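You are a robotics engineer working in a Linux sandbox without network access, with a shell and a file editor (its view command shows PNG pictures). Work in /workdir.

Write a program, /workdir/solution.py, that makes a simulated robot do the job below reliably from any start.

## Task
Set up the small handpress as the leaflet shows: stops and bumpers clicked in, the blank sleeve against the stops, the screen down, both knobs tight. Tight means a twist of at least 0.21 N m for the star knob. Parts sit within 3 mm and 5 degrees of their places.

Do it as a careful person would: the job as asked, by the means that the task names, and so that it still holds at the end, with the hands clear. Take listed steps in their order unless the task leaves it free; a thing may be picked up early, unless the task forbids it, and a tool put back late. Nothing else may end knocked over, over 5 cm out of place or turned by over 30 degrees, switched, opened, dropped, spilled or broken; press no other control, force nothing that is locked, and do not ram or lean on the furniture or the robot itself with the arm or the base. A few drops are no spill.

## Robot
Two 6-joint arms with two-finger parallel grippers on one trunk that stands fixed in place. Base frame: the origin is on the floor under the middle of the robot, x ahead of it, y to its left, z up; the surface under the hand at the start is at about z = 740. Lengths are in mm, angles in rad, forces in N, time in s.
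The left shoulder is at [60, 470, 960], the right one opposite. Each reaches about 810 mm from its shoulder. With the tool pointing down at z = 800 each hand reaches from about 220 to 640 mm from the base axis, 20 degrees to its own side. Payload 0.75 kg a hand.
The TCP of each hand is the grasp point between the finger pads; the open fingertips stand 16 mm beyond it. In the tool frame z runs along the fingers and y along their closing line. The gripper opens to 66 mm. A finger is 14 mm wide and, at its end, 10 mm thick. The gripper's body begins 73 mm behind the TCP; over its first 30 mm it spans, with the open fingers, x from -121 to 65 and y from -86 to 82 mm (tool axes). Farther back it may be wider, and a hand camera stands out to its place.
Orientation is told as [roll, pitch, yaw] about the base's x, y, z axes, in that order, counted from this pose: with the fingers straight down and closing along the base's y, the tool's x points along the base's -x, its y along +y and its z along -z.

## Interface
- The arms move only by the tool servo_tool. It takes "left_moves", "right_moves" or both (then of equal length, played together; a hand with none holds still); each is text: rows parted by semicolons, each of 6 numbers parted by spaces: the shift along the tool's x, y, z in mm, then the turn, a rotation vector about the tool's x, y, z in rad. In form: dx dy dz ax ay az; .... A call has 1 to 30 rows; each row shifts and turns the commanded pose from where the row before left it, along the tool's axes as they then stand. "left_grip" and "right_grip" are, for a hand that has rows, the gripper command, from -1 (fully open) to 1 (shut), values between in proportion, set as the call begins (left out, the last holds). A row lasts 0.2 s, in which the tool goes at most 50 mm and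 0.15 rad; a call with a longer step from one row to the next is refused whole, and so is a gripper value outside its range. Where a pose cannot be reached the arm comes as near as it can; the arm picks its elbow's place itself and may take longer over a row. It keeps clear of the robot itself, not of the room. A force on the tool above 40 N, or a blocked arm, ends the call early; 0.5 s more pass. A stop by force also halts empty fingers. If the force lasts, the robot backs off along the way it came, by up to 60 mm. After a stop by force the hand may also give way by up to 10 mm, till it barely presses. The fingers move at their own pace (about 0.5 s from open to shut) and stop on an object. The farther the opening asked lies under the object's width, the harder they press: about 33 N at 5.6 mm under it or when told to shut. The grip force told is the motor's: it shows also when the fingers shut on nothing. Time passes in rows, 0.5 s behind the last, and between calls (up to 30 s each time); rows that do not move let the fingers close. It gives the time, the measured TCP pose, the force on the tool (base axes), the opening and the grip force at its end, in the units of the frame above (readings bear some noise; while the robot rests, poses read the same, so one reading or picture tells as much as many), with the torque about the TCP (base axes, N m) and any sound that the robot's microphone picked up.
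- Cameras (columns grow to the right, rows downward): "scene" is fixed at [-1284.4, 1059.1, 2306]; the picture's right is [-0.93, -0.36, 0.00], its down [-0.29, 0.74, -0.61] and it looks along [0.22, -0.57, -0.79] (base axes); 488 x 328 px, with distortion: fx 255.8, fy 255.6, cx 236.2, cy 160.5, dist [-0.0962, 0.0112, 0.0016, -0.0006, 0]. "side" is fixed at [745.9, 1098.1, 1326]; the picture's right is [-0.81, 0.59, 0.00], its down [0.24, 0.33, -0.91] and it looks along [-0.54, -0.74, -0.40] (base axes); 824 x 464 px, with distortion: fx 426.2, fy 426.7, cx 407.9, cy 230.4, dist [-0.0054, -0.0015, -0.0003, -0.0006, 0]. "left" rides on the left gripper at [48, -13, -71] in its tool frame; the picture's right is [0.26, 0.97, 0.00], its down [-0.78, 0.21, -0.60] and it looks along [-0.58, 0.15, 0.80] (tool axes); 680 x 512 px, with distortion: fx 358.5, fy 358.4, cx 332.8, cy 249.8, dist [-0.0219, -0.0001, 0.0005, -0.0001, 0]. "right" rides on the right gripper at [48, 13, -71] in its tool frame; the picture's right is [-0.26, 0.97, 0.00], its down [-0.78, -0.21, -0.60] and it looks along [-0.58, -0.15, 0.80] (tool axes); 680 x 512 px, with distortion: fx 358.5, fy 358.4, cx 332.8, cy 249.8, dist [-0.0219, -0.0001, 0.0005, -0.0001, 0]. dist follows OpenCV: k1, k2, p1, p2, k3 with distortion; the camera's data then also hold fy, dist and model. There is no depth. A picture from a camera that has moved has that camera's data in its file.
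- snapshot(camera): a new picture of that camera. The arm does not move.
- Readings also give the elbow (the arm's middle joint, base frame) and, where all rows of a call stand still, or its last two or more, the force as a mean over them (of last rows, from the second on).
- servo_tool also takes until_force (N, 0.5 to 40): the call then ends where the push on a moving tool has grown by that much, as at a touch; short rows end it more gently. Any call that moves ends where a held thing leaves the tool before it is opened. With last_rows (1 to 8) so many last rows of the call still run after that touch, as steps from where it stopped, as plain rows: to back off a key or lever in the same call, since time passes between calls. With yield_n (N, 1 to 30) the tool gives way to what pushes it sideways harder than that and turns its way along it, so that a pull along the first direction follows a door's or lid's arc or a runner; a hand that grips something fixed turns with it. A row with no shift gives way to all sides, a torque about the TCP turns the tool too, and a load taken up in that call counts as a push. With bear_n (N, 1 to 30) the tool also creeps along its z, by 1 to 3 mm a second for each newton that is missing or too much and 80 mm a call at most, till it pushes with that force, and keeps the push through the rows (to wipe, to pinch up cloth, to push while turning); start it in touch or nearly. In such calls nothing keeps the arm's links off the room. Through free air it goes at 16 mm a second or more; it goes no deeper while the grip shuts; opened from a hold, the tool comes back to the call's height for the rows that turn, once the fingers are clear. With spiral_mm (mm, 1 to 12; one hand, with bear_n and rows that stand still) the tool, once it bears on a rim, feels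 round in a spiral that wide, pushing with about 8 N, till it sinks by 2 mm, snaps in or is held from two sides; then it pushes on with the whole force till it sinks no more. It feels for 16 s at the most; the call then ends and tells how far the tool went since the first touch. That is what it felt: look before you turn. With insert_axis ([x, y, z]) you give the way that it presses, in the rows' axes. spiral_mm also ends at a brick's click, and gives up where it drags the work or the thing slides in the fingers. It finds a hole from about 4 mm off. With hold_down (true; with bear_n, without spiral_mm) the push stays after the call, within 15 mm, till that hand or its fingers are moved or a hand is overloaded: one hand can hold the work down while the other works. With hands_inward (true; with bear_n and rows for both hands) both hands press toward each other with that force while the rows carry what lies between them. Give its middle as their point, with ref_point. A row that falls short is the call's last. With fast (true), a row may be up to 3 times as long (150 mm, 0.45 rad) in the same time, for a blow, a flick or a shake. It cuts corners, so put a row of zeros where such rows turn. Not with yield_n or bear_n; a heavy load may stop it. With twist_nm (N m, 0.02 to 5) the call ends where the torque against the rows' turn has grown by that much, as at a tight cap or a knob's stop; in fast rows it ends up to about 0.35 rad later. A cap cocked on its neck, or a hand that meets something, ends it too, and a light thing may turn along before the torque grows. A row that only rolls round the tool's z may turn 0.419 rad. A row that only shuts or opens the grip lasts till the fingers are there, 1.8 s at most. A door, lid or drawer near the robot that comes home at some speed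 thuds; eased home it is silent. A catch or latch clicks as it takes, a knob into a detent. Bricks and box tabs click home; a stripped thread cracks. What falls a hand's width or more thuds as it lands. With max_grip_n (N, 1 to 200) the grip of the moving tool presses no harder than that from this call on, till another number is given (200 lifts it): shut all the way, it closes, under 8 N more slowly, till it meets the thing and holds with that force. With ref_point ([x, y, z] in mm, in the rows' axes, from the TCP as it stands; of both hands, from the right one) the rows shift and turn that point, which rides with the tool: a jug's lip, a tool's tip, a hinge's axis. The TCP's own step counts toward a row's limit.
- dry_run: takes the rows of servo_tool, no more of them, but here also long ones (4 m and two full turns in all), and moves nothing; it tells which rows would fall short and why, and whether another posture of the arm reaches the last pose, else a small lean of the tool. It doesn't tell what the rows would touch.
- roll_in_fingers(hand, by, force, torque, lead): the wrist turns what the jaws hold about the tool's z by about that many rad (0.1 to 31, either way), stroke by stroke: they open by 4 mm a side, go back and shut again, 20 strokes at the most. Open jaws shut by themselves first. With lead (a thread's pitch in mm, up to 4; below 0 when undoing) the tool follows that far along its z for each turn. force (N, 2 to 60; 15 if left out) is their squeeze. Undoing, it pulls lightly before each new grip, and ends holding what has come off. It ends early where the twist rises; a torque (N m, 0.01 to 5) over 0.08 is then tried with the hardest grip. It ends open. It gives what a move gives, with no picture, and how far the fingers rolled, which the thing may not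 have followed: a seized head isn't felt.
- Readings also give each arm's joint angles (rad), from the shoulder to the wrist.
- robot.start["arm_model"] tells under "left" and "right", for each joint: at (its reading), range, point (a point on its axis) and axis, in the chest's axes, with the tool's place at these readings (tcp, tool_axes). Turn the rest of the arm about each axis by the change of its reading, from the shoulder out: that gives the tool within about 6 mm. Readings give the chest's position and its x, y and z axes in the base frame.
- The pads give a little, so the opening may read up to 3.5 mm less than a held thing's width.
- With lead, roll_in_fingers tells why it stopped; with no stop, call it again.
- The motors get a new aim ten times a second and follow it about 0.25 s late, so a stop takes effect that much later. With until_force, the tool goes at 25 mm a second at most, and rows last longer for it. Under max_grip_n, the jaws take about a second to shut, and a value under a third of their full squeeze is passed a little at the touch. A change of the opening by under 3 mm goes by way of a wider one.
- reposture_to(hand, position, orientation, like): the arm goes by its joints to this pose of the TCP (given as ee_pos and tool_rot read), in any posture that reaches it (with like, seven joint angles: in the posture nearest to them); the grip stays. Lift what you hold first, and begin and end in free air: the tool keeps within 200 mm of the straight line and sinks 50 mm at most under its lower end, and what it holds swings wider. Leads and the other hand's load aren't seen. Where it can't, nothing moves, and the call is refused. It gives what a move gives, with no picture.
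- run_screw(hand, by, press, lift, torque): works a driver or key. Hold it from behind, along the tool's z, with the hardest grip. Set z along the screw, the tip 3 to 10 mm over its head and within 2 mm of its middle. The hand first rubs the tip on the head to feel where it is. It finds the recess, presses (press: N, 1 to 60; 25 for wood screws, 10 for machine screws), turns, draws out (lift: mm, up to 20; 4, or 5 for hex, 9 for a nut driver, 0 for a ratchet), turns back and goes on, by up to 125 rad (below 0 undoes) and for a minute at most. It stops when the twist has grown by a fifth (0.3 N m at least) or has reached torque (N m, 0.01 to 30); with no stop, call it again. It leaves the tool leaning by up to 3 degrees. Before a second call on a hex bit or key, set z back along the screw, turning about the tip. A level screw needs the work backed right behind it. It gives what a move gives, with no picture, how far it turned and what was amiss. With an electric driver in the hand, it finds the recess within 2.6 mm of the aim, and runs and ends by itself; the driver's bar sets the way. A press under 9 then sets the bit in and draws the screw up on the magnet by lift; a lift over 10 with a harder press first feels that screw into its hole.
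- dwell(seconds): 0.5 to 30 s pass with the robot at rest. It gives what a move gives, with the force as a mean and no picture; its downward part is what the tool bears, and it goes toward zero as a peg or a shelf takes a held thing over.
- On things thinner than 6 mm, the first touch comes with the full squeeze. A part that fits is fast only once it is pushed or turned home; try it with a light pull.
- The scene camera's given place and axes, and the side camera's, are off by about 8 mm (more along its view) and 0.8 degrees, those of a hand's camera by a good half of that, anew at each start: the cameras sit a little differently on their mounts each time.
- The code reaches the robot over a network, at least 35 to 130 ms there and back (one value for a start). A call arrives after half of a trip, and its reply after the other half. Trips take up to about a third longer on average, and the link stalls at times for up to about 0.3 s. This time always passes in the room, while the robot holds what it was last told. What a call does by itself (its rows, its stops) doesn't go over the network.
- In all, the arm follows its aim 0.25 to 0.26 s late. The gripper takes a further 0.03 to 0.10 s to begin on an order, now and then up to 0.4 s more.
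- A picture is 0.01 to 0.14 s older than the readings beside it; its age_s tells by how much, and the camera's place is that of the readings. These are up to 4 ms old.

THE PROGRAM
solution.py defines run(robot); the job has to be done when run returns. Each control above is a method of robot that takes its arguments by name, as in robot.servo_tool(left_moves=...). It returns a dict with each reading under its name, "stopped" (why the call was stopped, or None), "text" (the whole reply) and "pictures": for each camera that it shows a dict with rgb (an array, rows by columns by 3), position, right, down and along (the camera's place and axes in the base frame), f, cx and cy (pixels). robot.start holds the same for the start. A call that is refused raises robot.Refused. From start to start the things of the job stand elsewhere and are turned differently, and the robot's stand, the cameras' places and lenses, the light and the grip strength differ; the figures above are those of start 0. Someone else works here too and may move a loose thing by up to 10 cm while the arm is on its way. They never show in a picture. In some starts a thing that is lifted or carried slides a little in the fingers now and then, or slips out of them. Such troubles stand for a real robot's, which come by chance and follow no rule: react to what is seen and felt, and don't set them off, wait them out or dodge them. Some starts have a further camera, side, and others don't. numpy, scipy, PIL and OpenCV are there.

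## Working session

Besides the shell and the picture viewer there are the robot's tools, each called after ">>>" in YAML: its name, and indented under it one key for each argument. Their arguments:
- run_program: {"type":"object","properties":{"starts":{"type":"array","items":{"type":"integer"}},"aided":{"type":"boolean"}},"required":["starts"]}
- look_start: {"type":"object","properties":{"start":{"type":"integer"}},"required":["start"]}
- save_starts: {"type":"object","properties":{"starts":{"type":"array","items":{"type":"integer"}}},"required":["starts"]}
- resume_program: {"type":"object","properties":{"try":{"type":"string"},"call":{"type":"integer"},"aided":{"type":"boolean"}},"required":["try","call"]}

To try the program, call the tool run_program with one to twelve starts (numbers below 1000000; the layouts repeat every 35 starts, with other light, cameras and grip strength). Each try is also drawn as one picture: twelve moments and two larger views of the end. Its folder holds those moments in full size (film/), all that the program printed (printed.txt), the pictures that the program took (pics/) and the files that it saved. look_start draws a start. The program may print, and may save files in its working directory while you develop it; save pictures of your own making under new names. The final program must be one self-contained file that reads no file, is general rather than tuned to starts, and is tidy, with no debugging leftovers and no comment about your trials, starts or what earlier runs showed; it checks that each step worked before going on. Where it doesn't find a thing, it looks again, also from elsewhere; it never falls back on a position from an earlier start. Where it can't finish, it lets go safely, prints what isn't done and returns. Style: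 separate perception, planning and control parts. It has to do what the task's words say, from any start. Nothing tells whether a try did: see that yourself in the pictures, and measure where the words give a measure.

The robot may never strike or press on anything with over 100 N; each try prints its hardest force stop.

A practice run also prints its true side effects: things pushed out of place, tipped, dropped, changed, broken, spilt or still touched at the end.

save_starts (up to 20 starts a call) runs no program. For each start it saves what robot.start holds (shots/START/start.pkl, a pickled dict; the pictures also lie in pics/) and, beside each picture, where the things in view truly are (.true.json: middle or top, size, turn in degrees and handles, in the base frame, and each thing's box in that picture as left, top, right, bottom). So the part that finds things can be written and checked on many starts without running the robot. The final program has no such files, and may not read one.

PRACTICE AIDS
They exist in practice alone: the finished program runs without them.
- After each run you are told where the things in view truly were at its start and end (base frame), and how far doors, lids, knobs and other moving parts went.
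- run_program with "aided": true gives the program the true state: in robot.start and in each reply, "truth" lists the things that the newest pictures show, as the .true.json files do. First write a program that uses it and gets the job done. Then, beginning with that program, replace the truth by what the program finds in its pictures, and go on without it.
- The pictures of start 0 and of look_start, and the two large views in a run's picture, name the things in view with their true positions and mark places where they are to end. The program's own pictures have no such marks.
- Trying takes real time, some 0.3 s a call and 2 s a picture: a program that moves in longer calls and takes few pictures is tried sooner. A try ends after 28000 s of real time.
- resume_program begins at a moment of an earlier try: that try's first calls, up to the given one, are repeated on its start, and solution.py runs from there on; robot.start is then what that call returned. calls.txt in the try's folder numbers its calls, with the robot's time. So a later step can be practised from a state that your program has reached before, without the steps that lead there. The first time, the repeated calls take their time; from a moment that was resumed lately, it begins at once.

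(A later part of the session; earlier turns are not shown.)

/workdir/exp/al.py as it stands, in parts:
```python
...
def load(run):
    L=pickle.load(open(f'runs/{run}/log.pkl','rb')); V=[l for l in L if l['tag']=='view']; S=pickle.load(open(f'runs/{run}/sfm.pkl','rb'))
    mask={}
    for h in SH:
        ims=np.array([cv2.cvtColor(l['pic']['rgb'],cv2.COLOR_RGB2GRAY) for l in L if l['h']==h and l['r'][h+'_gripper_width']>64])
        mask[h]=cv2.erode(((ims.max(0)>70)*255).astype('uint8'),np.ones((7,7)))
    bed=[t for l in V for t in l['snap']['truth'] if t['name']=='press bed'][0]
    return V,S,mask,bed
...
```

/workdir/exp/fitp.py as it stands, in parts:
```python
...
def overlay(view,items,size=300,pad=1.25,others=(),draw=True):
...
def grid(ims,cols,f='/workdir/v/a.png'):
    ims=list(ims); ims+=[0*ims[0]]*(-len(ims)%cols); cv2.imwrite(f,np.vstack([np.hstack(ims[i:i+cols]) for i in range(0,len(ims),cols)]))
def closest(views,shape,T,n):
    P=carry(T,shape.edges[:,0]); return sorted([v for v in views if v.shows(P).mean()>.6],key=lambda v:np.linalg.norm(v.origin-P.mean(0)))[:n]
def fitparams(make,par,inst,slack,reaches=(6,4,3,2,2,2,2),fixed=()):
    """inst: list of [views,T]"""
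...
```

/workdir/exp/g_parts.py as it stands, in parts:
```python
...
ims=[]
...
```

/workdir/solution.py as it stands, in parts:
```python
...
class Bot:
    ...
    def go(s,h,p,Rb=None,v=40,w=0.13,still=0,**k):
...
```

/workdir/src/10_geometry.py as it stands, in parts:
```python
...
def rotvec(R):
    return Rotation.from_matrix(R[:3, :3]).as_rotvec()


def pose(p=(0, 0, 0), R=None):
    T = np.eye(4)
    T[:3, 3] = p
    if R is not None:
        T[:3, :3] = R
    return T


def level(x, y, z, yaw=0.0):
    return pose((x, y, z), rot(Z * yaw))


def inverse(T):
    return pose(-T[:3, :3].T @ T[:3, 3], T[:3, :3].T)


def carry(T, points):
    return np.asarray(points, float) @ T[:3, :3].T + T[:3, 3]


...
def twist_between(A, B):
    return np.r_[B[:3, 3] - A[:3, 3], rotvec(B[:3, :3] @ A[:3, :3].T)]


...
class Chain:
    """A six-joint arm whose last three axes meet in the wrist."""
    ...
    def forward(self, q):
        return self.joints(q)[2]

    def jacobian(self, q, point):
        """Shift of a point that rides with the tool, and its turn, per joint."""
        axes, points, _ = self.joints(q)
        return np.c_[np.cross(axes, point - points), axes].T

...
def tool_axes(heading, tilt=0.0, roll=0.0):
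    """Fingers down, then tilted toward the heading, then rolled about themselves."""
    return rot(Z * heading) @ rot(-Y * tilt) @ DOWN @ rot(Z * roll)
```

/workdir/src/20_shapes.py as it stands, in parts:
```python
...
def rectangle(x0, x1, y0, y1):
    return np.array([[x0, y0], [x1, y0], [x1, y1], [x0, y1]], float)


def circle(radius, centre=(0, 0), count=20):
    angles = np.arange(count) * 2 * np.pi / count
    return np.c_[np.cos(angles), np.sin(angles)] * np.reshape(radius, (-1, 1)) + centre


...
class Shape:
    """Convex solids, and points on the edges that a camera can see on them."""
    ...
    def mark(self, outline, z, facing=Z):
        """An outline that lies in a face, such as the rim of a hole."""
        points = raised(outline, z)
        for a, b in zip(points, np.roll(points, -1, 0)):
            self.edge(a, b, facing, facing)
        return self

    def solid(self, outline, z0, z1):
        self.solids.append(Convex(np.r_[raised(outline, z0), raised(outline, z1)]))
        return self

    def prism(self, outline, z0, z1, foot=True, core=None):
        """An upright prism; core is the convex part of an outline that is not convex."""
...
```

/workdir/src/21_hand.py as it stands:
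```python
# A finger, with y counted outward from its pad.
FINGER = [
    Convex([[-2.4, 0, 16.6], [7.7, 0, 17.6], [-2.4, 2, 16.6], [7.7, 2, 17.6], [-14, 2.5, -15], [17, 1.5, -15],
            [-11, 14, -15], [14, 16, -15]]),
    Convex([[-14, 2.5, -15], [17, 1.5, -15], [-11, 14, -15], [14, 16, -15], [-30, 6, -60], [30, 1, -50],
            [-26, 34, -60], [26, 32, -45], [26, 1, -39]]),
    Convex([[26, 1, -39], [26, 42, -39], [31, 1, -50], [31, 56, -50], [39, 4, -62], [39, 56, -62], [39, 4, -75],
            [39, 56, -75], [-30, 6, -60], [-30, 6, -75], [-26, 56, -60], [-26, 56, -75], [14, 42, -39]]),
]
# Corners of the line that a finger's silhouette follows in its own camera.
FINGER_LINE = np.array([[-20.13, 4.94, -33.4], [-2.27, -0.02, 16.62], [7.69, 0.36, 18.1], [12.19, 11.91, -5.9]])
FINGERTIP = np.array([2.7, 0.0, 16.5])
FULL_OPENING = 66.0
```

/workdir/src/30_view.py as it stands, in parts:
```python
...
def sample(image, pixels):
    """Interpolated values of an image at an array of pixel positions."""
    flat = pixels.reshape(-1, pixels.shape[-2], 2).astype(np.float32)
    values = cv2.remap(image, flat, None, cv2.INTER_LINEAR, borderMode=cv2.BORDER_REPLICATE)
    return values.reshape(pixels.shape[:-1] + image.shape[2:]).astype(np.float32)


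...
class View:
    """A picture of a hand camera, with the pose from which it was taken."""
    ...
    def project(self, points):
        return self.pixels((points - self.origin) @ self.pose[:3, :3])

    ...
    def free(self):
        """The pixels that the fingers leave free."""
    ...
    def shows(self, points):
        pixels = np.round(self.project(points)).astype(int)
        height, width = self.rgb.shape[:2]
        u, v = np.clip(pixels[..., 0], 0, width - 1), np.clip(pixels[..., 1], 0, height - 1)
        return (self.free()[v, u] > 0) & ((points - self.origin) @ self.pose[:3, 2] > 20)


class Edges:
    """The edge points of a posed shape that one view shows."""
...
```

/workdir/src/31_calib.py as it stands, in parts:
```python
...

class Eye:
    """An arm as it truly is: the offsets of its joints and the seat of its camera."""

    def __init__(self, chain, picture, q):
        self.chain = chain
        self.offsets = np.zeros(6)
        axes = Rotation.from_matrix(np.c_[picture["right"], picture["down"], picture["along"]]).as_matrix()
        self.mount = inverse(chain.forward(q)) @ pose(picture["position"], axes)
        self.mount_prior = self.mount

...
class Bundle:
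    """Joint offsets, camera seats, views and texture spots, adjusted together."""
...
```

```bash
cd /workdir; df -h . | tail -1; python3 - <<'EOF'
import pickle
st=pickle.load(open('shots/1/start.pkl','rb'))
p=st['pictures']['left']; print({k:v for k,v in p.items() if k!='rgb'}); print(st['arm_model']['left']['range'],st['arm_model']['right']['range']); print(st['left_ee_pos'],st['left_tool_rot'],st['left_joint angles'])
for s in range(0,35,5):
    st=pickle.load(open(f'shots/{s}/start.pkl','rb')); print(st['left_ee_pos'],st['left_tool_rot'],st['right_ee_pos'],st['right_tool_rot'])
L=pickle.load(open('runs/006_start1/log.pkl','rb')); print(L[6]['r']['text']); print(L[6]['snap']['text'][:400])
EOF
cat > exp/g_sq.py <<'EOF'
exec(open('/workdir/exp/g_parts.py').read().split("if __name__")[0])
B=Shape(4).prism(rectangle(-60,60,-14,14),-45,37)
for views,truth,W in D:
    for t in truth:
        if t['name']=='small squeegee':
            T=W@pose(t['centre'],rot(Z*t['yaw']*DEG)); vs=closest(views,B,T,2)
            for v in vs: ims.append(overlay(v,[(B,T)],330,1.1,draw=False))
grid(ims,4)
# right board ortho
out=[]
for views,truth,W in D[:2]:
    t=[t for t in truth if t['name']=='blank sleeve'][0]; T=W@level(*t['centre'][:2],758,t['yaw']*DEG)
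    u,v_=np.meshgrid(np.arange(-170,170,.5),np.arange(290,-90,-.5)); P=carry(T,np.stack([u,v_,0*u],-1)); acc=np.zeros(u.shape+(3,));wt=np.zeros(u.shape)+1e-30
    for v in views:
        d=v.origin-P; w=v.shows(P)*(d[...,2]/np.linalg.norm(d,axis=-1)**2*300)**8; acc+=sample(v.rgb,v.project(P))*w[...,None]; wt+=w
    out.append((acc/wt[...,None])[:,:,::-1].astype('uint8'))
cv2.imwrite('v/b.png',np.hstack(out))
EOF
python3 exp/g_sq.py
```

```text
/dev/vda        252G  2.1G   80G   3% /
{'position': array([ 354.5,   99. , 1030.3]), 'right': array([-0.2519,  0.9677,  0.0117]), 'down': array([0.7826, 0.1966, 0.5907]), 'along': array([ 0.5694,  0.1579, -0.8068]), 'f': 358.5, 'cx': 332.8, 'cy': 249.8, 'fy': 358.4, 'dist': array([-0.0219, -0.0001,  0.0005, -0.0001,  0.    ]), 'model': 'radial', 'age_s': 0.045}
[[-3.05433, 3.05433], [-1.81514, 1.22173], [0.0, 0.0], [0.03491, 3.10669], [-3.05433, 3.05433], [-1.8326, 2.19911], [-3.05433, 3.05433]] [[-3.05433, 3.05433], [-1.81514, 1.22173], [0.0, 0.0], [0.03491, 3.10669], [-3.05433, 3.05433], [-1.8326, 2.19911], [-3.05433, 3.05433]]
[401.2, 111.7, 960.2] [0.01, 0.011, -0.003] [0.81, 0.513, 0.0, 1.164, 0.0, 1.478, 0.805]
[345.4, 66.9, 961.0] [0.014, 0.011, -0.005] [364.0, -203.3, 989.3] [-0.012, 0.01, 0.003]
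[345.2, 73.5, 1023.0] [0.014, 0.009, -0.005] [353.7, -221.8, 1048.8] [-0.009, 0.01, 0.002]
[276.0, 85.9, 1085.2] [0.014, 0.007, -0.003] [318.9, -150.5, 1062.7] [-0.012, 0.009, 0.005]
[347.1, 57.2, 959.6] [0.014, 0.01, -0.006] [350.2, -227.6, 1039.2] [-0.012, 0.01, 0.003]
[346.6, 60.6, 981.2] [0.016, 0.01, -0.005] [358.3, -214.0, 1049.5] [-0.01, 0.011, 0.004]
[283.4, 55.0, 1069.6] [0.012, 0.009, -0.007] [313.4, -163.1, 1040.9] [-0.01, 0.009, 0.004]
[335.1, 109.8, 1006.0] [0.012, 0.011, -0.004] [327.8, -130.0, 1038.9] [-0.012, 0.009, 0.003]
t: 17.7
left_ee_pos: [323.4, 12.6, 954.9]
left_tool_rot: [0.009, 0.106, -0.581]
left_wrist_force: [-3.7, 7.1, -2.4]
left_ft_torque: [-0.06, -0.11, 0.01]
left_gripper_width: 65.8
left_finger_force: 0.1
left_joint angles: [1.033, 0.75, 0.0, 0.771, 0.04, 1.719, 0.454]
left_elbow: [188.1, 259.4, 1141.0]
right_ee_pos: [331.3, -423.1, 999.1]
right_tool_rot: [0.003, 0.005, 0.002]
right_wrist_force: [2.4, 0.6, 0.3]
right_ft_torque: [-0.01, 0.05, -0.02]
right_gripper_width: 65.8
right_finger_force: 0.1
right_joint angles: [0.169, -0.25, 0.0, 2.044, 0.003, 1.353, 0.166]
right_elbow: [42.4, -473.6, 1264.4]
left joints allow a turn about the tool's z of: [3.491, -2.443]
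chest position: [-0.1, -0.0, 959.8]
chest axes: [[1.0, 0.0, 0.0], [0.0, 1.0, 0.0], [0.0, 0.0, 1.0]]
taken
```

View /workdir/v/a.png

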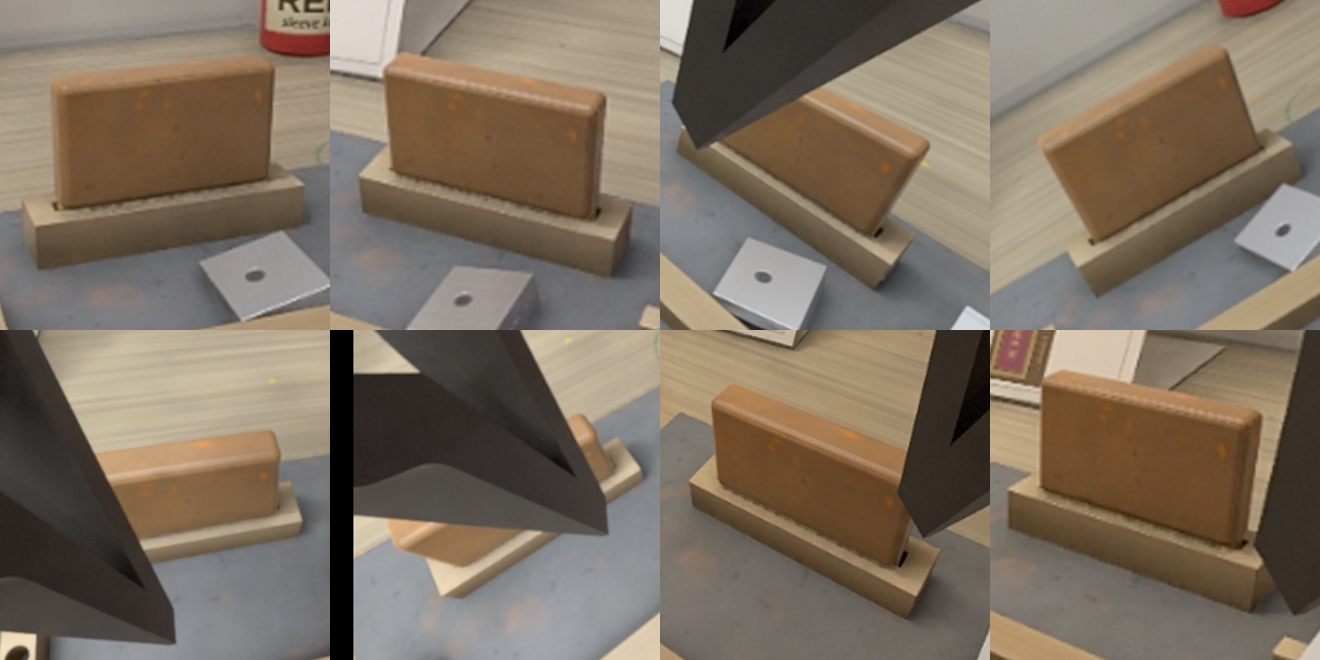

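View /workdir/v/b.png

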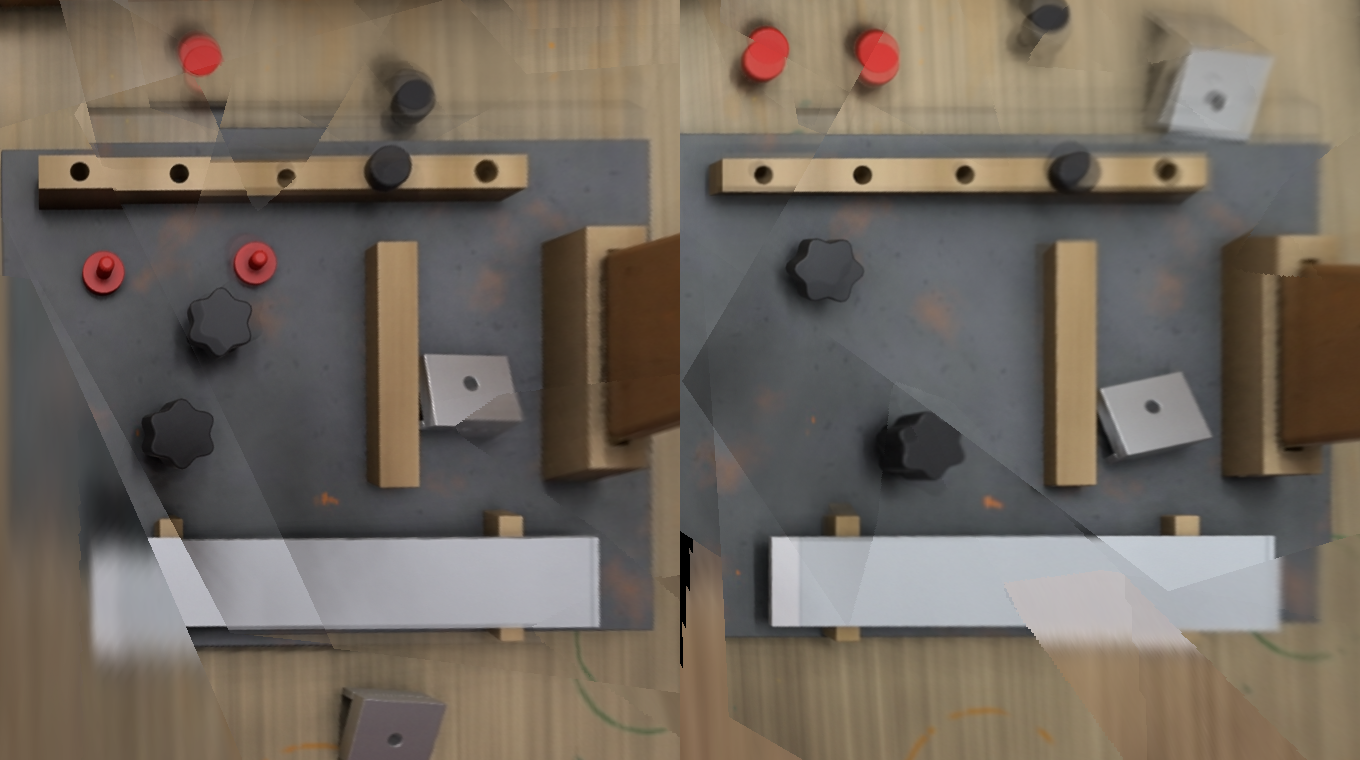

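```bash
cd /workdir; cat > exp/g_tray.py <<'EOF'
exec(open('/workdir/exp/g_parts.py').read().split("if __name__")[0])
def tray(a,b,px0,px1,py0,py1,pz,mx0,mx1,my0,my1,mz,s0,s1,sw,sy0,sy1,hx0,hx1,hy0,hy1,hz,h0,dh,hy):
    s=Shape(8.03).prism(rectangle(-a,a,-b,b),-8,0).prism(rectangle(px0,px1,py0,py1),0,pz).prism(rectangle(mx0,mx1,my0,my1),0,mz)
    for x in (s0,s1): s.prism(rectangle(x-sw,x+sw,sy0,sy1),0,10)
    s.prism(rectangle(hx0,hx1,hy0,hy1),0,hz)
    for k in range(5): s.mark(circle(4.7,(h0+k*dh,hy),10),pz)
    return s
par=dict(a=170.,b=128.,px0=-135.,px1=105.,py0=98.,py1=114.,pz=15.,mx0=31.,mx1=49.,my0=-50.,my1=70.,mz=18.,s0=-73.,s1=97.,sw=6.,sy0=-127.,sy1=-67.,hx0=123.,hx1=151.,hy0=-45.,hy1=75.,hz=21.,h0=-115.,dh=50.,hy=106.)
I=[]
for views,truth,W in D:
    t=[t for t in truth if t['name']=='blank sleeve'][0]; T=W@level(*t['centre'][:2],748,t['yaw']*DEG)@pose((-12,97,0))
    vs=[v for v in views if v.shows(carry(T,tray(**par).edges[:,0])).mean()>.3 and np.linalg.norm(v.origin-T[:3,3])<420]; I.append([vs,T,T,[t for t in truth if t['name']=='small squeegee'][0],W])
J=[i[:2] for i in I]
sh=fitparams(tray,par,J,[2,2,.5,.003,.003,.01],reaches=(12,10,8,6,6,4,4,3,2,2))
for (v,T),i in zip(J,I): print(carry(inverse(T),carry(i[2],[12,-97,0])),carry(inverse(T),carry(i[4],i[3]['centre'])))
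for v,T in J:
    v=max(v,key=lambda v:len(Edges(v,sh,T).index)); ims.append(overlay(v,[(sh,T)],600,.8))
grid(ims[:2],2)
def board(a,b,r0,r1,w,y0,y1):
    s=Shape(8.03).prism(rectangle(-a,a,-b,b),-8,0)
    for x in (r0,r1): s.prism(rectangle(x-w,x+w,y0,y1),0,10)
    return s
out=[]
for views,truth,W in D[:2]:
    t=[t for t in truth if t['name']=='screen board'][0]; T=W@level(*t['centre'][:2],758,(t['yaw']+90)*DEG)
    u,v_=np.meshgrid(np.arange(-210,210,.7),np.arange(240,-160,-.7)); P=carry(T,np.stack([u,v_,0*u],-1)); acc=np.zeros(u.shape+(3,));wt=np.zeros(u.shape)+1e-30
    for v in views:
        d=v.origin-P; w=v.shows(P)*(d[...,2]/np.linalg.norm(d,axis=-1)**2*300)**8; acc+=sample(v.rgb,v.project(P))*w[...,None]; wt+=w
    out.append((acc/wt[...,None])[:,:,::-1].astype('uint8'))
cv2.imwrite('v/a.png',np.vstack([cv2.imread('v/a.png'),np.hstack(out)]))
EOF
python3 exp/g_tray.py
```

```text
{'a': 181.55, 'b': 126.66, 'px0': -136.59, 'px1': 103.71, 'py0': 94.27, 'py1': 110.8, 'pz': 13.42, 'mx0': 31.54, 'mx1': 51.58, 'my0': -52.3, 'my1': 69.52, 'mz': 10.96, 's0': -71.9, 's1': 97.65, 'sw': 5.91, 'sy0': -129.47, 'sy1': -67.66, 'hx0': 124.42, 'hx1': 131.43, 'hy0': -47.48, 'hy1': 72.13, 'hz': 19.82, 'h0': -116.57, 'dh': 50.11, 'hy': 102.51} agree [np.float64(0.71), np.float64(0.72), np.float64(0.62), np.float64(0.58)]
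[ 12.9  -99.17  -0.97] [137.7   12.08  38.37]
[ 14.53 -99.58  -0.56] [139.17  12.27  38.3 ]
[ 13.89 -99.81  -1.32] [138.78  12.24  37.93]
[ 13.2  -99.64  -2.12] [138.07  12.17  37.83]
```

View /workdir/v/a.png

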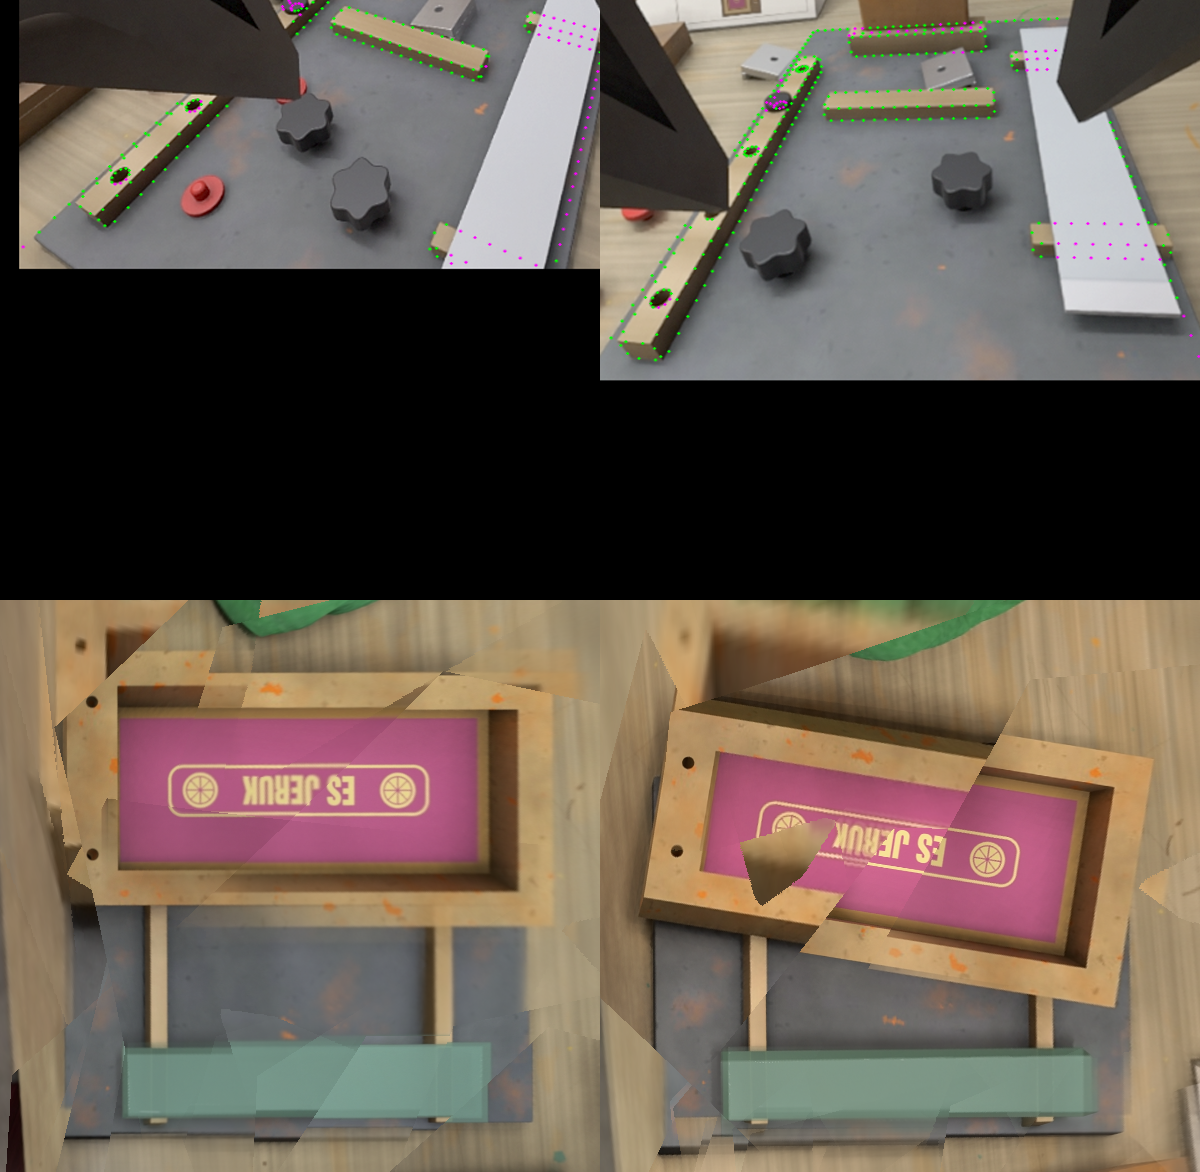

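```bash
cd /workdir
python3 - <<'EOF'
import re
s=open('src/21_hand.py').read()
s=s.replace("[31, 1, -50], [31, 56, -50], [39, 4, -62], [39, 56, -62], [39, 4, -75],\n            [39, 56, -75]","[28, 1, -50], [28, 56, -50], [34, 4, -62], [34, 56, -62], [34, 4, -75],\n            [34, 56, -75]")
open('src/21_hand.py','w').write(s)
EOF
cat > src/22_parts.py <<'EOF'
TABLE, BOARD_TOP, BED_TOP = 740.0, 748.0, 770.0

# Places on the bed, whose frame lies in the middle of its top with x toward the hinge.
RECESS = (-10.0, 25.0)
STOP_HOLES = [(75.0, 58.5), (-95.0, 58.5), (-146.6, 25.0)]
BUMPER_HOLES = [(-154.0, 89.0), (-154.0, -39.0)]
STUDS = [(139.0, 73.0), (139.0, -23.0)]
SLOT = (-60.0, -90.0)
HINGE_TOP, STUD_TOP = 6.0, 41.0


def bed_shape():
    shape = Shape(8).prism(rectangle(-180, 180, -120, 120), -30, 0, foot=False)
    shape.solids.clear()
    shape.solid(rectangle(-180, 180, -120, 120), -30, -9)
    for block in ((-180, -136.5, -120, 120), (116.5, 180, -120, 120), (-137, -30, 50.5, 120), (10, 117, 50.5, 120),
                  (-137, -30, -120, -0.5), (10, 117, -120, -0.5), (-31, 11, 71, 120), (-31, 11, -120, -21)):
        shape.solid(rectangle(*block), -10, 0)
    half = np.array([[-126.5, 25.5], [-20, 25.5], [-20, 46], [20, 46], [20, 25.5], [126.5, 25.5]])
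    shape.mark(np.r_[half, -half] + RECESS, 0)
    for hole in STOP_HOLES:
        shape.mark(circle(4, hole, 12), 0).mark(circle(7, hole, 12), 0)
    for hole in BUMPER_HOLES:
        shape.mark(circle(5, hole, 12), 0)
    shape.prism(rectangle(-118, -2, -104, -76), 0, 12).mark(rectangle(-108, -12, -94, -86), 12)
    shape.mark(rectangle(122, 163, -50, 100), HINGE_TOP).solid(rectangle(122, 163, -50, 100), 0, HINGE_TOP)
    shape.solid(rectangle(163, 178, -50, 100), 0, 13)
    shape.step = 4
    for stud in STUDS:
        shape.prism(circle(3, stud, 12), HINGE_TOP, STUD_TOP, foot=False)
    return shape


def tray_shape():
    shape = Shape(8).prism(rectangle(-170, 170, -128, 128), -8, 0, foot=False)
    shape.prism(rectangle(-150, 90, 96, 112), 0, 12.5).prism(rectangle(18, 38, -50, 70), 0, 10)
    shape.prism(rectangle(111, 139, -46, 74), 0, 19)
    for x in (-85, 85):
        shape.prism(rectangle(x - 6, x + 6, -128, -66), 0, 10)
    return shape


def board_shape():
    shape = Shape(8).prism(rectangle(-170, 170, -130, 130), -8, 0, foot=False)
    for x in (-100, 100):
        shape.prism(rectangle(x - 6, x + 6, -120, 120), 0, 10)
    return shape


def screen_shape():
    shape = Shape(8).prism(rectangle(-160, 160, -80, 80), 0, 20).mark(rectangle(-138, 128, -58, 58), 20)
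    shape.solids.clear()
    for bar in ((-160, -138, -80, 80), (128, 160, -80, 80), (-139, 129, 58, 80), (-139, 129, -80, -58)):
        shape.solid(rectangle(*bar), 0, 20)
    shape.solid(rectangle(-139, 129, -59, 59), 0, 1)
    return shape.mark(circle(3.8, (144, 48), 10), 20).mark(circle(3.8, (144, -48), 10), 20)


def peg_shape(head, height, stem):
    return Shape(3).prism(circle(head), 0, height).prism(circle(stem, count=12), -9, 0)


def knob_shape():
    star = circle(14.6 + 1.74 * np.cos(np.arange(36) * np.pi / 3), count=36)
    return Shape(3).prism(star, 11, 23, core=circle(14.6, count=12)).prism(circle(7.5, count=12), 0, 11)


def jaw_shape():
    shape = Shape(3).prism(rectangle(-15, 21.3, -21, 21), 0, 8).prism(rectangle(17.6, 21.3, -21, 21), -8, 0)
    return shape.mark(circle(3.4, count=12), 8)


def squeegee_shape():
    return Shape(5).prism(rectangle(-45, 45, -9, 9), 18, 73).prism(rectangle(-47, 47, -3, 3), 0, 18)


class Kind:
    """A sort of thing: its shape, and how many turns about its z leave it the same (0: any)."""

    def __init__(self, name, shape, fold=1):
        self.name, self.shape, self.fold = name, shape, fold

    def twins(self, T):
        """The poses that cannot be told from T."""
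        count = self.fold or 24
        return [T @ level(0, 0, 0, 2 * np.pi * k / count) for k in range(count)]


BED = Kind("bed", bed_shape())
TRAY = Kind("tray", tray_shape())
BOARD = Kind("board", board_shape(), 2)
PLATEN = Kind("platen", Shape(8).prism(rectangle(-126, 126, -25, 25), 0, 9), 2)
STOP = Kind("stop", peg_shape(11, 4, 3.9), 0)
BUMPER = Kind("bumper", peg_shape(10, 5, 4.8), 0)
SLEEVE = Kind("sleeve", Shape(8).prism(rectangle(-125, 125, -22, 22), 0, 3, foot=False), 2)
SCREEN = Kind("screen", screen_shape())
JAW = Kind("jaw", jaw_shape())
KNOB = Kind("knob", knob_shape(), 6)
SQUEEGEE = Kind("squeegee", squeegee_shape(), 2)


class Thing:
    """One thing on the table or in a hand."""

    def __init__(self, kind, T):
        self.kind, self.pose = kind, T
        self.seat = None    # its pose in the bed's frame, once it is fitted

    @property
    def shape(self):
        return self.kind.shape

    @property
    def place(self):
        return self.pose[:3, 3]


EOF
cat > src/50_control.py <<'EOF'
# ----------------------------------------------------------------------------
# Control: the arms
# ----------------------------------------------------------------------------

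class Arm:
    """What an arm reads, and where its motors were last told to go."""

    PLAY = np.array([5, 14, 9, 4, 6, 6]) * 1e-3    # lag of a joint behind its aim, from friction

    def __init__(self, name, start):
        self.name = name
        self.side = 1 if name == "left" else -1
        self.chain = Chain(start["arm_model"][name], np.array(start["chest position"]))
        self.read(start)
        self.eye = Eye(self.chain, start["pictures"][name], self.q)
        self.told_mount = self.eye.mount
        self.aim = self.q.copy()
        self.sag = np.zeros(6)      # aim less joint angle, in the middle of the play
        self.lean = np.zeros(6)     # the side of the play on which each joint is
        self.held, self.grasp = None, None

    def refined(self, q, told):
        """The joint readings, made finer by a reading of the tool's pose."""
        weight = np.array([10, 10, 10, 2000, 2000, 2000.0])
        rows = self.chain.jacobian(q, told[:3, 3]) * weight[:, None]
        miss = twist_between(self.chain.forward(q), told) * weight
        return q + np.linalg.solve(rows.T @ rows + np.eye(6) * 2e5, rows.T @ miss)

    def read(self, reply):
        axes = Rotation.from_euler("xyz", reply[self.name + "_tool_rot"]).as_matrix() @ DOWN
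        q = np.array(reply[self.name + "_joint angles"])[Chain.JOINTS]
        self.q = self.refined(q, pose(reply[self.name + "_ee_pos"], axes))
        self.opening = reply[self.name + "_gripper_width"]
        self.squeeze = reply[self.name + "_finger_force"]
        self.force = np.array(reply.get(self.name + "_mean force", reply[self.name + "_wrist_force"]))
        self.torque = np.array(reply[self.name + "_ft_torque"])

    @property
    def tool(self):
        return self.eye.tool(self.q)

    def solve(self, T, margin=0.0):
        """The joint readings at which the tool truly has a pose; None if there are none."""
        q = self.chain.solve(T)
        if q is None:
            return None
        q = q - self.eye.offsets
        inside = np.all((q > self.chain.low + 0.05 + margin) & (q < self.chain.high - 0.05 - margin))
        return q if inside and q[2] > 0.42 + margin and q[4] > 0.15 + margin else None

    def aims(self, path):
        """Aims that lead the joints along a path in spite of their friction."""
        aims, before = [], self.q
        for q in path:
            self.lean = np.where(np.abs(q - before) > 3e-4, np.sign(q - before), self.lean)
            aims.append(q + self.sag + self.lean * self.PLAY)
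            before = q
        return aims

    def learn(self, before):
        """After a move through free air: where does the play lie now?"""
        lag = self.aim - self.q
        moved = (self.q - before) * self.lean > 0.002
        self.sag = np.where(moved, lag - self.lean * self.PLAY, np.clip(self.sag, lag - 1.5 * self.PLAY,
                                                                        lag + 1.5 * self.PLAY))


class Rig:
    """Both arms, and the calls that move them."""

    ROW_SHIFT, ROW_TURN, ROWS = 48.0, 0.145, 30

    def __init__(self, robot):
        self.robot = robot
        self.left, self.right = self.arms = [Arm(name, robot.start) for name in HANDS]
        self.sounds = []

    def other(self, arm):
        return self.right if arm is self.left else self.left

    def take_in(self, reply):
        for arm in self.arms:
            arm.read(reply)
            if arm.held:
                arm.held.pose = arm.tool @ arm.grasp
        self.reply = reply
        return reply["stopped"]

    def send(self, aims, openings=None, **options):
        """Play joint aims, one list for each arm that moves. Returns why it stopped early, if it did."""
        arms = list(aims)
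        steps = [[arm.aim for arm in arms]]
        for goals in zip(*aims.values()):
            starts = steps[-1]
            twists = np.array([twist_between(arm.chain.forward(a), arm.chain.forward(b))
                               for arm, a, b in zip(arms, starts, goals)])
            count = int(max(np.linalg.norm(twists[:, :3], axis=1).max() / self.ROW_SHIFT,
                            np.linalg.norm(twists[:, 3:], axis=1).max() / self.ROW_TURN) * 1.02) + 1
            steps += [[a + (b - a) * (i + 1) / count for a, b in zip(starts, goals)] for i in range(count)]
        for first in range(0, len(steps) - 1, self.ROWS):
            chunk, call = steps[first:first + self.ROWS + 1], dict(options)
            for k, arm in enumerate(arms):
                poses = [arm.chain.forward(step[k]) for step in chunk]
                rows = [inverse(a) @ b for a, b in zip(poses, poses[1:])]
                call[arm.name + "_moves"] = ";".join(
                    " ".join(f"{x:.6f}" for x in (*row[:3, 3], *rotvec(row))) for row in rows)
                arm.aim = chunk[-1][k]
                if openings and arm in openings:
                    call[arm.name + "_grip"] = float(np.clip(1 - 2 * openings[arm] / FULL_OPENING, -1, 1))
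            stopped = self.take_in(self.robot.servo_tool(**call))
            if stopped:
                for arm in arms:
                    arm.aim = arm.q + arm.sag
                return stopped
        return None

    def follow(self, paths, openings=None, rest=0, **options):
        """Move through free air along paths of joint readings."""
        length = max(map(len, paths.values())) + rest
        before = {arm: arm.q for arm in paths}
        aims = {arm: arm.aims(list(path) + [path[-1]] * (length - len(path))) for arm, path in paths.items()}
        stopped = self.send(aims, openings, **options)
        if not stopped:
            for arm in paths:
                arm.learn(before[arm])
        return stopped

    def sweep(self, arm, q, pace=1.0):
        """A straight path of the joints from where they are, in rows of even length."""
        poses = [arm.chain.forward(arm.q + (q - arm.q) * s) for s in np.linspace(0, 1, 7)]
        twists = np.array([twist_between(a, b) for a, b in zip(poses, poses[1:])])
        rows = 6 * max(np.linalg.norm(twists[:, :3], axis=1).max() / self.ROW_SHIFT,
                       np.linalg.norm(twists[:, 3:], axis=1).max() / self.ROW_TURN)
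        count = int(1.08 * rows / pace) + 1
        return [arm.q + (q - arm.q) * (i + 1) / count for i in range(count)]

    def look(self, arm):
        picture = self.robot.snapshot(camera=arm.name)["pictures"][arm.name]
        q = arm.refined(arm.q, camera_pose(picture) @ inverse(arm.told_mount))
        return View(arm.eye, picture, q, arm.opening)


EOF
python3 - <<'EOF'
s=open('/workdir/src/31_calib.py').read()
s=s.replace('''        axes = Rotation.from_matrix(np.c_[picture["right"], picture["down"], picture["along"]]).as_matrix()
        self.mount = inverse(chain.forward(q)) @ pose(picture["position"], axes)
''','''        self.mount = inverse(chain.forward(q)) @ camera_pose(picture)
''').replace('''class Eye:''','''def camera_pose(picture):
    axes = Rotation.from_matrix(np.c_[picture["right"], picture["down"], picture["along"]]).as_matrix()
    return pose(picture["position"], axes)


class Eye:''')
open('/workdir/src/31_calib.py','w').write(s)
EOF
cat > exp/harness.py <<'EOF'
import pickle, sys, types, time, traceback
np.set_printoptions(precision=2,suppress=True,linewidth=200)
class _P(pickle.Pickler):
    def persistent_id(s,o):
        if isinstance(o,_Proxy): return 'robot'
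        if isinstance(o,type) and globals().get(o.__name__) is o and o.__module__==Failure.__module__: return 'g:'+o.__name__
        if isinstance(o,Kind): return 'g:'+[k for k,v in globals().items() if v is o and k.isupper()][0]
    def reducer_override(s,o):
        if type(o).__module__==Failure.__module__ and not isinstance(o,(type,types.FunctionType,BaseException,tuple)):
            return (object.__new__,(type(o),),o.__dict__)
        return NotImplemented
class _U(pickle.Unpickler):
    robot=None
    def persistent_load(s,k): return s.robot if k=='robot' else globals()[k[2:]]
def dump(o,f):
    with open(f,'wb') as h: _P(h).dump(o)
def undump(f,robot=None):
    with open(f,'rb') as h: u=_U(h); u.robot=robot; return u.load()
class _Proxy:
    def __init__(s,robot): s._r=robot; s.n=0; s.start=robot.start; s.Refused=robot.Refused; s.truth={}; s.t=0; s.note(robot.start)
    def note(s,r):
        s.t=r.get('t',s.t)
        if r.get('truth'):
            s.last=r['truth']
            for t in r['truth']: s.truth[(t['name'],tuple(t['centre']))]=t
    def __getattr__(s,k):
        def f(**a):
            s.n+=1; r=getattr(s._r,k)(**a); s.note(r); return r
        return f
_LOG=[None]
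def log(*a):
    if _LOG[0] is None: _LOG[0]=open('log.txt','w')
    print(*a,file=_LOG[0],flush=True)
EOF
cat > build.sh <<'EOF'
#!/bin/bash
cd /workdir
if [ -z "$1" ]; then cat src/*.py > solution.py; else cat src/*.py exp/harness.py > solution.py; echo "CK=$(python3 -c "import sys;print(repr(sys.argv[1:]))" "${@:2}")" >> solution.py; cat $1 >> solution.py; fi
python3 -m py_compile solution.py && rm -rf __pycache__
EOF
chmod +x build.sh
cat > exp/dev.py <<'EOF'
import sys,pickle,glob
import numpy as np
for _f in sorted(glob.glob('/workdir/src/*.py'))+['/workdir/exp/harness.py']: exec(compile(open(_f).read(),_f,'exec'))
EOF
cat > exp/sv.py <<'EOF'
exec(open('/workdir/exp/dev.py').read())
SURVEY = [(350,170,990,15,0,0),(440,130,950,50,12,-10),(530,190,930,5,28,35),(510,270,990,25,-3,-45),(590,420,970,-10,8,45),
 (560,500,940,10,5,-60),(420,560,1000,-35,-8,20),(300,470,990,0,-10,-20),(370,350,930,-35,22,-25),(330,300,1000,35,-15,40)]
st=pickle.load(open('shots/1/start.pkl','rb')); cov=None
u,v_=np.meshgrid(np.arange(260,740,10),np.arange(-640,640,10)); P=np.stack([u,v_,0*u+755],-1); cov=0*u
for h in HANDS:
    a=Arm(h,st); s=a.side; info=np.diag(1/Bundle.OFFSETS**2); rows=[]
    for x,y,z,hd,ti,ro in SURVEY:
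        T=pose((x,s*y,z),tool_axes(-s*hd*DEG,ti*DEG,s*ro*DEG)); q=a.solve(T,.05); print(h,q)
        if q is None: continue
        v=View(a.eye,st['pictures'][h],q,66); d=v.origin-P; cov=cov+(v.shows(P)&(np.linalg.norm(d,axis=-1)<430))
for r in cov[::4].T[::3][::-1]: print(''.join('%x'%min(15,c) for c in r))
EOF
python3 exp/sv.py
```

```text
left [ 0.8   0.21  1.53 -0.    1.4   0.54]
left [0.72 0.42 1.37 0.04 1.15 0.01]
left [ 0.63  0.44  1.47 -0.33  0.83  0.1 ]
left [ 0.42  0.53  1.04 -0.    1.63  0.77]
left [ 0.11  0.54  1.09 -0.04  1.38 -0.5 ]
left [-0.07  0.48  1.3   0.02  1.28  0.8 ]
left [-0.27  0.14  1.6   0.05  1.53 -0.01]
left [-0.   -0.24  2.08 -0.    1.48  0.35]
left [ 0.58 -0.08  2.16 -0.44  0.95  1.87]
left [ 0.57  0.06  1.72 -0.01  1.62 -0.74]
right [0.8  0.21 1.53 0.   1.4  0.54]
right [0.72 0.42 1.37 0.04 1.15 0.01]
right [ 0.63  0.44  1.47 -0.33  0.83  0.1 ]
right [ 0.42  0.53  1.04 -0.    1.63  0.77]
right [ 0.11  0.54  1.09 -0.04  1.38 -0.5 ]
right [-0.07  0.48  1.3   0.02  1.28  0.8 ]
right [-0.27  0.14  1.6   0.05  1.53 -0.01]
right [ 0.   -0.24  2.08  0.    1.48  0.35]
right [ 0.58 -0.08  2.16 -0.44  0.95  1.87]
right [ 0.57  0.06  1.72 -0.01  1.62 -0.74]
22212243342111222231112433422122
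22222334432112322232122354332222
23333333432223322233222343333333
22233333333333422243333333333422
22231234434545434354454344322322
22333135544445454545444455313332
12443244344342344432434434443443
24454445313233232223323135454544
34455455421333212123331245555544
34454554322224422244222244564544
44444645332233444443322335464444
33343544332233434343322334453434
22213343332222422243222333443122
12122243322222222232222233422212
11222222111111100011111112222221
11222221111111100011111111222221
```

```bash
cd /workdir; cat > exp/sv.py <<'EOF'
exec(open('/workdir/exp/dev.py').read())
st=pickle.load(open('shots/1/start.pkl','rb'))
u,v_=np.meshgrid(np.arange(270,730,20),np.arange(-40,630,20)); P=np.stack([u,v_,0*u+755],-1).reshape(-1,3)
a=Arm('left',st); rng=np.random.default_rng(0); box=np.array(list(itertools.product((-121,65),(-86,86),(-73,-150)))+[(0,0,17)])
C=[]; v0=View(a.eye,st['pictures']['left'],a.q,66); m=v0.free()
while len(C)<2500:
    q=np.round(rng.uniform([-.45,-.4,.6,-.7,.6,-1.6],[.9,.8,2.3,.7,2.0,1.6]),2); T=a.chain.forward(q); B=carry(T,box)
    if T[2,3]<920 or T[2,3]>1030 or B[:,1].min()<30 or B[:,0].max()>680 or B[:,2].min()<910 or T[2,2]>-.75: continue
    v=View(a.eye,st['pictures']['left'],q,66); v.mask=m; d=v.origin-P; r=np.linalg.norm(d,axis=-1); c=v.shows(P)*np.clip(d[:,2]/r*(300/r),0,.9)*(r<470)*(d[:,2]/r>.55)
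    if (c>0).mean()<.13: continue
    J=a.chain.jacobian(q+0,v.origin); R=T[:3,:3]; seat=np.block([[R,np.cross(R.T,v.origin-carry(T,FINGERTIP)).T],[0*R,R]])
    G=np.block([[np.eye(3),np.cross(np.eye(3),v.origin-[480,0,760]).T],[np.zeros((3,3)),np.eye(3)]])
    A=np.c_[J,seat,G]/Bundle.SCATTER[:,None]; C.append((q,c,A.T@A,-d[:,:2]/r[:,None]))
prior=np.diag(1/np.r_[Bundle.OFFSETS,Bundle.SEAT,[30]*3,[.03]*3]**2)
Wk=[]
for p,hd,ti in (((470,0,780),-45,30),((600,50,810),-38,45),((450,300,760),0,0),((330,100,770),-50,10),((600,400,750),60,20),((400,450,750),-80,0)):
    T=pose(p,tool_axes(hd*DEG,ti*DEG)); q=a.solve(T); R=T[:3,:3]
    G=np.block([[np.eye(3),np.cross(np.eye(3),T[:3,3]-[480,0,760]).T],[np.zeros((3,3)),np.eye(3)]])
    Wk.append(np.c_[a.chain.jacobian(q,T[:3,3]),np.block([[0*R,0*R],[0*R,0*R]]),G]*np.array([1,1,1,100,100,100])[:,None])
Wk=np.concatenate(Wk)
def cost(S,show=False):
    cov=sum(C[i][1] for i in S); var=np.einsum('ij,jk,ik->i',Wk,np.linalg.inv(prior+sum(C[i][2] for i in S)),Wk)
    if show: print(np.sqrt(var.reshape(-1,6)),cov.min(),np.percentile(cov,[5,25,50]))
    return var.mean()*3+(1/(cov+.25)**2).mean()*4
S=list(range(10))
for it in range(4):
    for k in range(10):
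        S[k]=min(range(len(C)),key=lambda i:cost(S[:k]+[i]+S[k+1:]))
    print(cost(S))
cost(S,True)
Q=[C[i][0] for i in S]
D=lambda p,q:max(np.linalg.norm(twist_between(a.chain.forward(p),a.chain.forward(q))[3:])/.145,gap(a.chain.forward(p),a.chain.forward(q))/48)
M=np.array([[D(p,q) for q in Q+[a.q]] for p in Q+[a.q]]); o=list(range(10)); L=lambda o:M[10,o[0]]+sum(M[i,j] for i,j in zip(o,o[1:]))
for it in range(20000):
    i,j=sorted(rng.integers(0,11,2)); n=o[:i]+o[i:j][::-1]+o[j:] if it%2 else o[:i]+o[j:]+o[i:j]
    if L(n)<L(o)+rng.exponential(2)*(1-it/15000): o=n
print(L(o))
for i in o: print(tuple(Q[i].tolist()),a.chain.forward(Q[i])[:3,3])
cov=sum(C[i][1]>0 for i in S).reshape(u.shape)
for r in cov.T[::2][::-1]: print(''.join('%x'%min(15,c) for c in r))
EOF
python3 exp/sv.py
```

```text
0.9329821000545013
0.9197374929997546
0.9197374929997546
0.9197374929997546
[[0.47 0.35 0.5  0.23 0.22 0.52]
 [0.42 0.35 0.49 0.34 0.27 0.43]
 [0.33 0.31 0.42 0.06 0.07 0.6 ]
 [0.39 0.45 0.46 0.12 0.11 0.59]
 [0.36 0.34 0.45 0.12 0.19 0.57]
 [0.42 0.37 0.45 0.07 0.08 0.6 ]] 0.6781261770732206 [1.63 2.44 3.09]
51.986765729505905
(0.68, 0.3, 1.39, 0.41, 1.45, 0.61) [ 356.75  128.31 1009.69]
(0.68, 0.35, 1.57, 0.39, 0.89, 1.43) [419.12 103.63 940.63]
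(-0.05, 0.51, 1.22, 0.62, 1.43, 1.24) [561.78 380.07 981.62]
(-0.33, 0.66, 0.98, 0.58, 1.94, 0.81) [516.38 518.46 989.07]
(0.14, 0.52, 1.08, 0.33, 1.93, 0.36) [ 472.53  350.67 1007.01]
(-0.38, 0.34, 1.42, 0.09, 1.87, -0.72) [398.02 586.58 990.7 ]
(0.68, 0.6, 0.99, -0.58, 1.71, -0.51) [ 507.18  247.7  1003.11]
(0.22, 0.11, 1.76, -0.51, 1.48, -1.45) [417.69 489.49 991.78]
(0.8, 0.25, 1.65, -0.63, 0.85, -1.57) [472.59 171.96 981.38]
(0.8, 0.25, 1.65, -0.63, 0.85, -1.57) [472.59 171.96 981.38]
3223333333323455553322224444443333
3433333333445555554553344555655544
4444444455566786555554444466555444
3354444555566788855665445555544444
5555655555566788888665554445444444
4444555554455466889977555433444443
4444555555564455888775555444444442
3444555555563555566545443333355442
3344445554542335555554444444333333
3334444444434444566655444444433333
3334444444533333556555444444444322
1333444444424433344445544333334322
```

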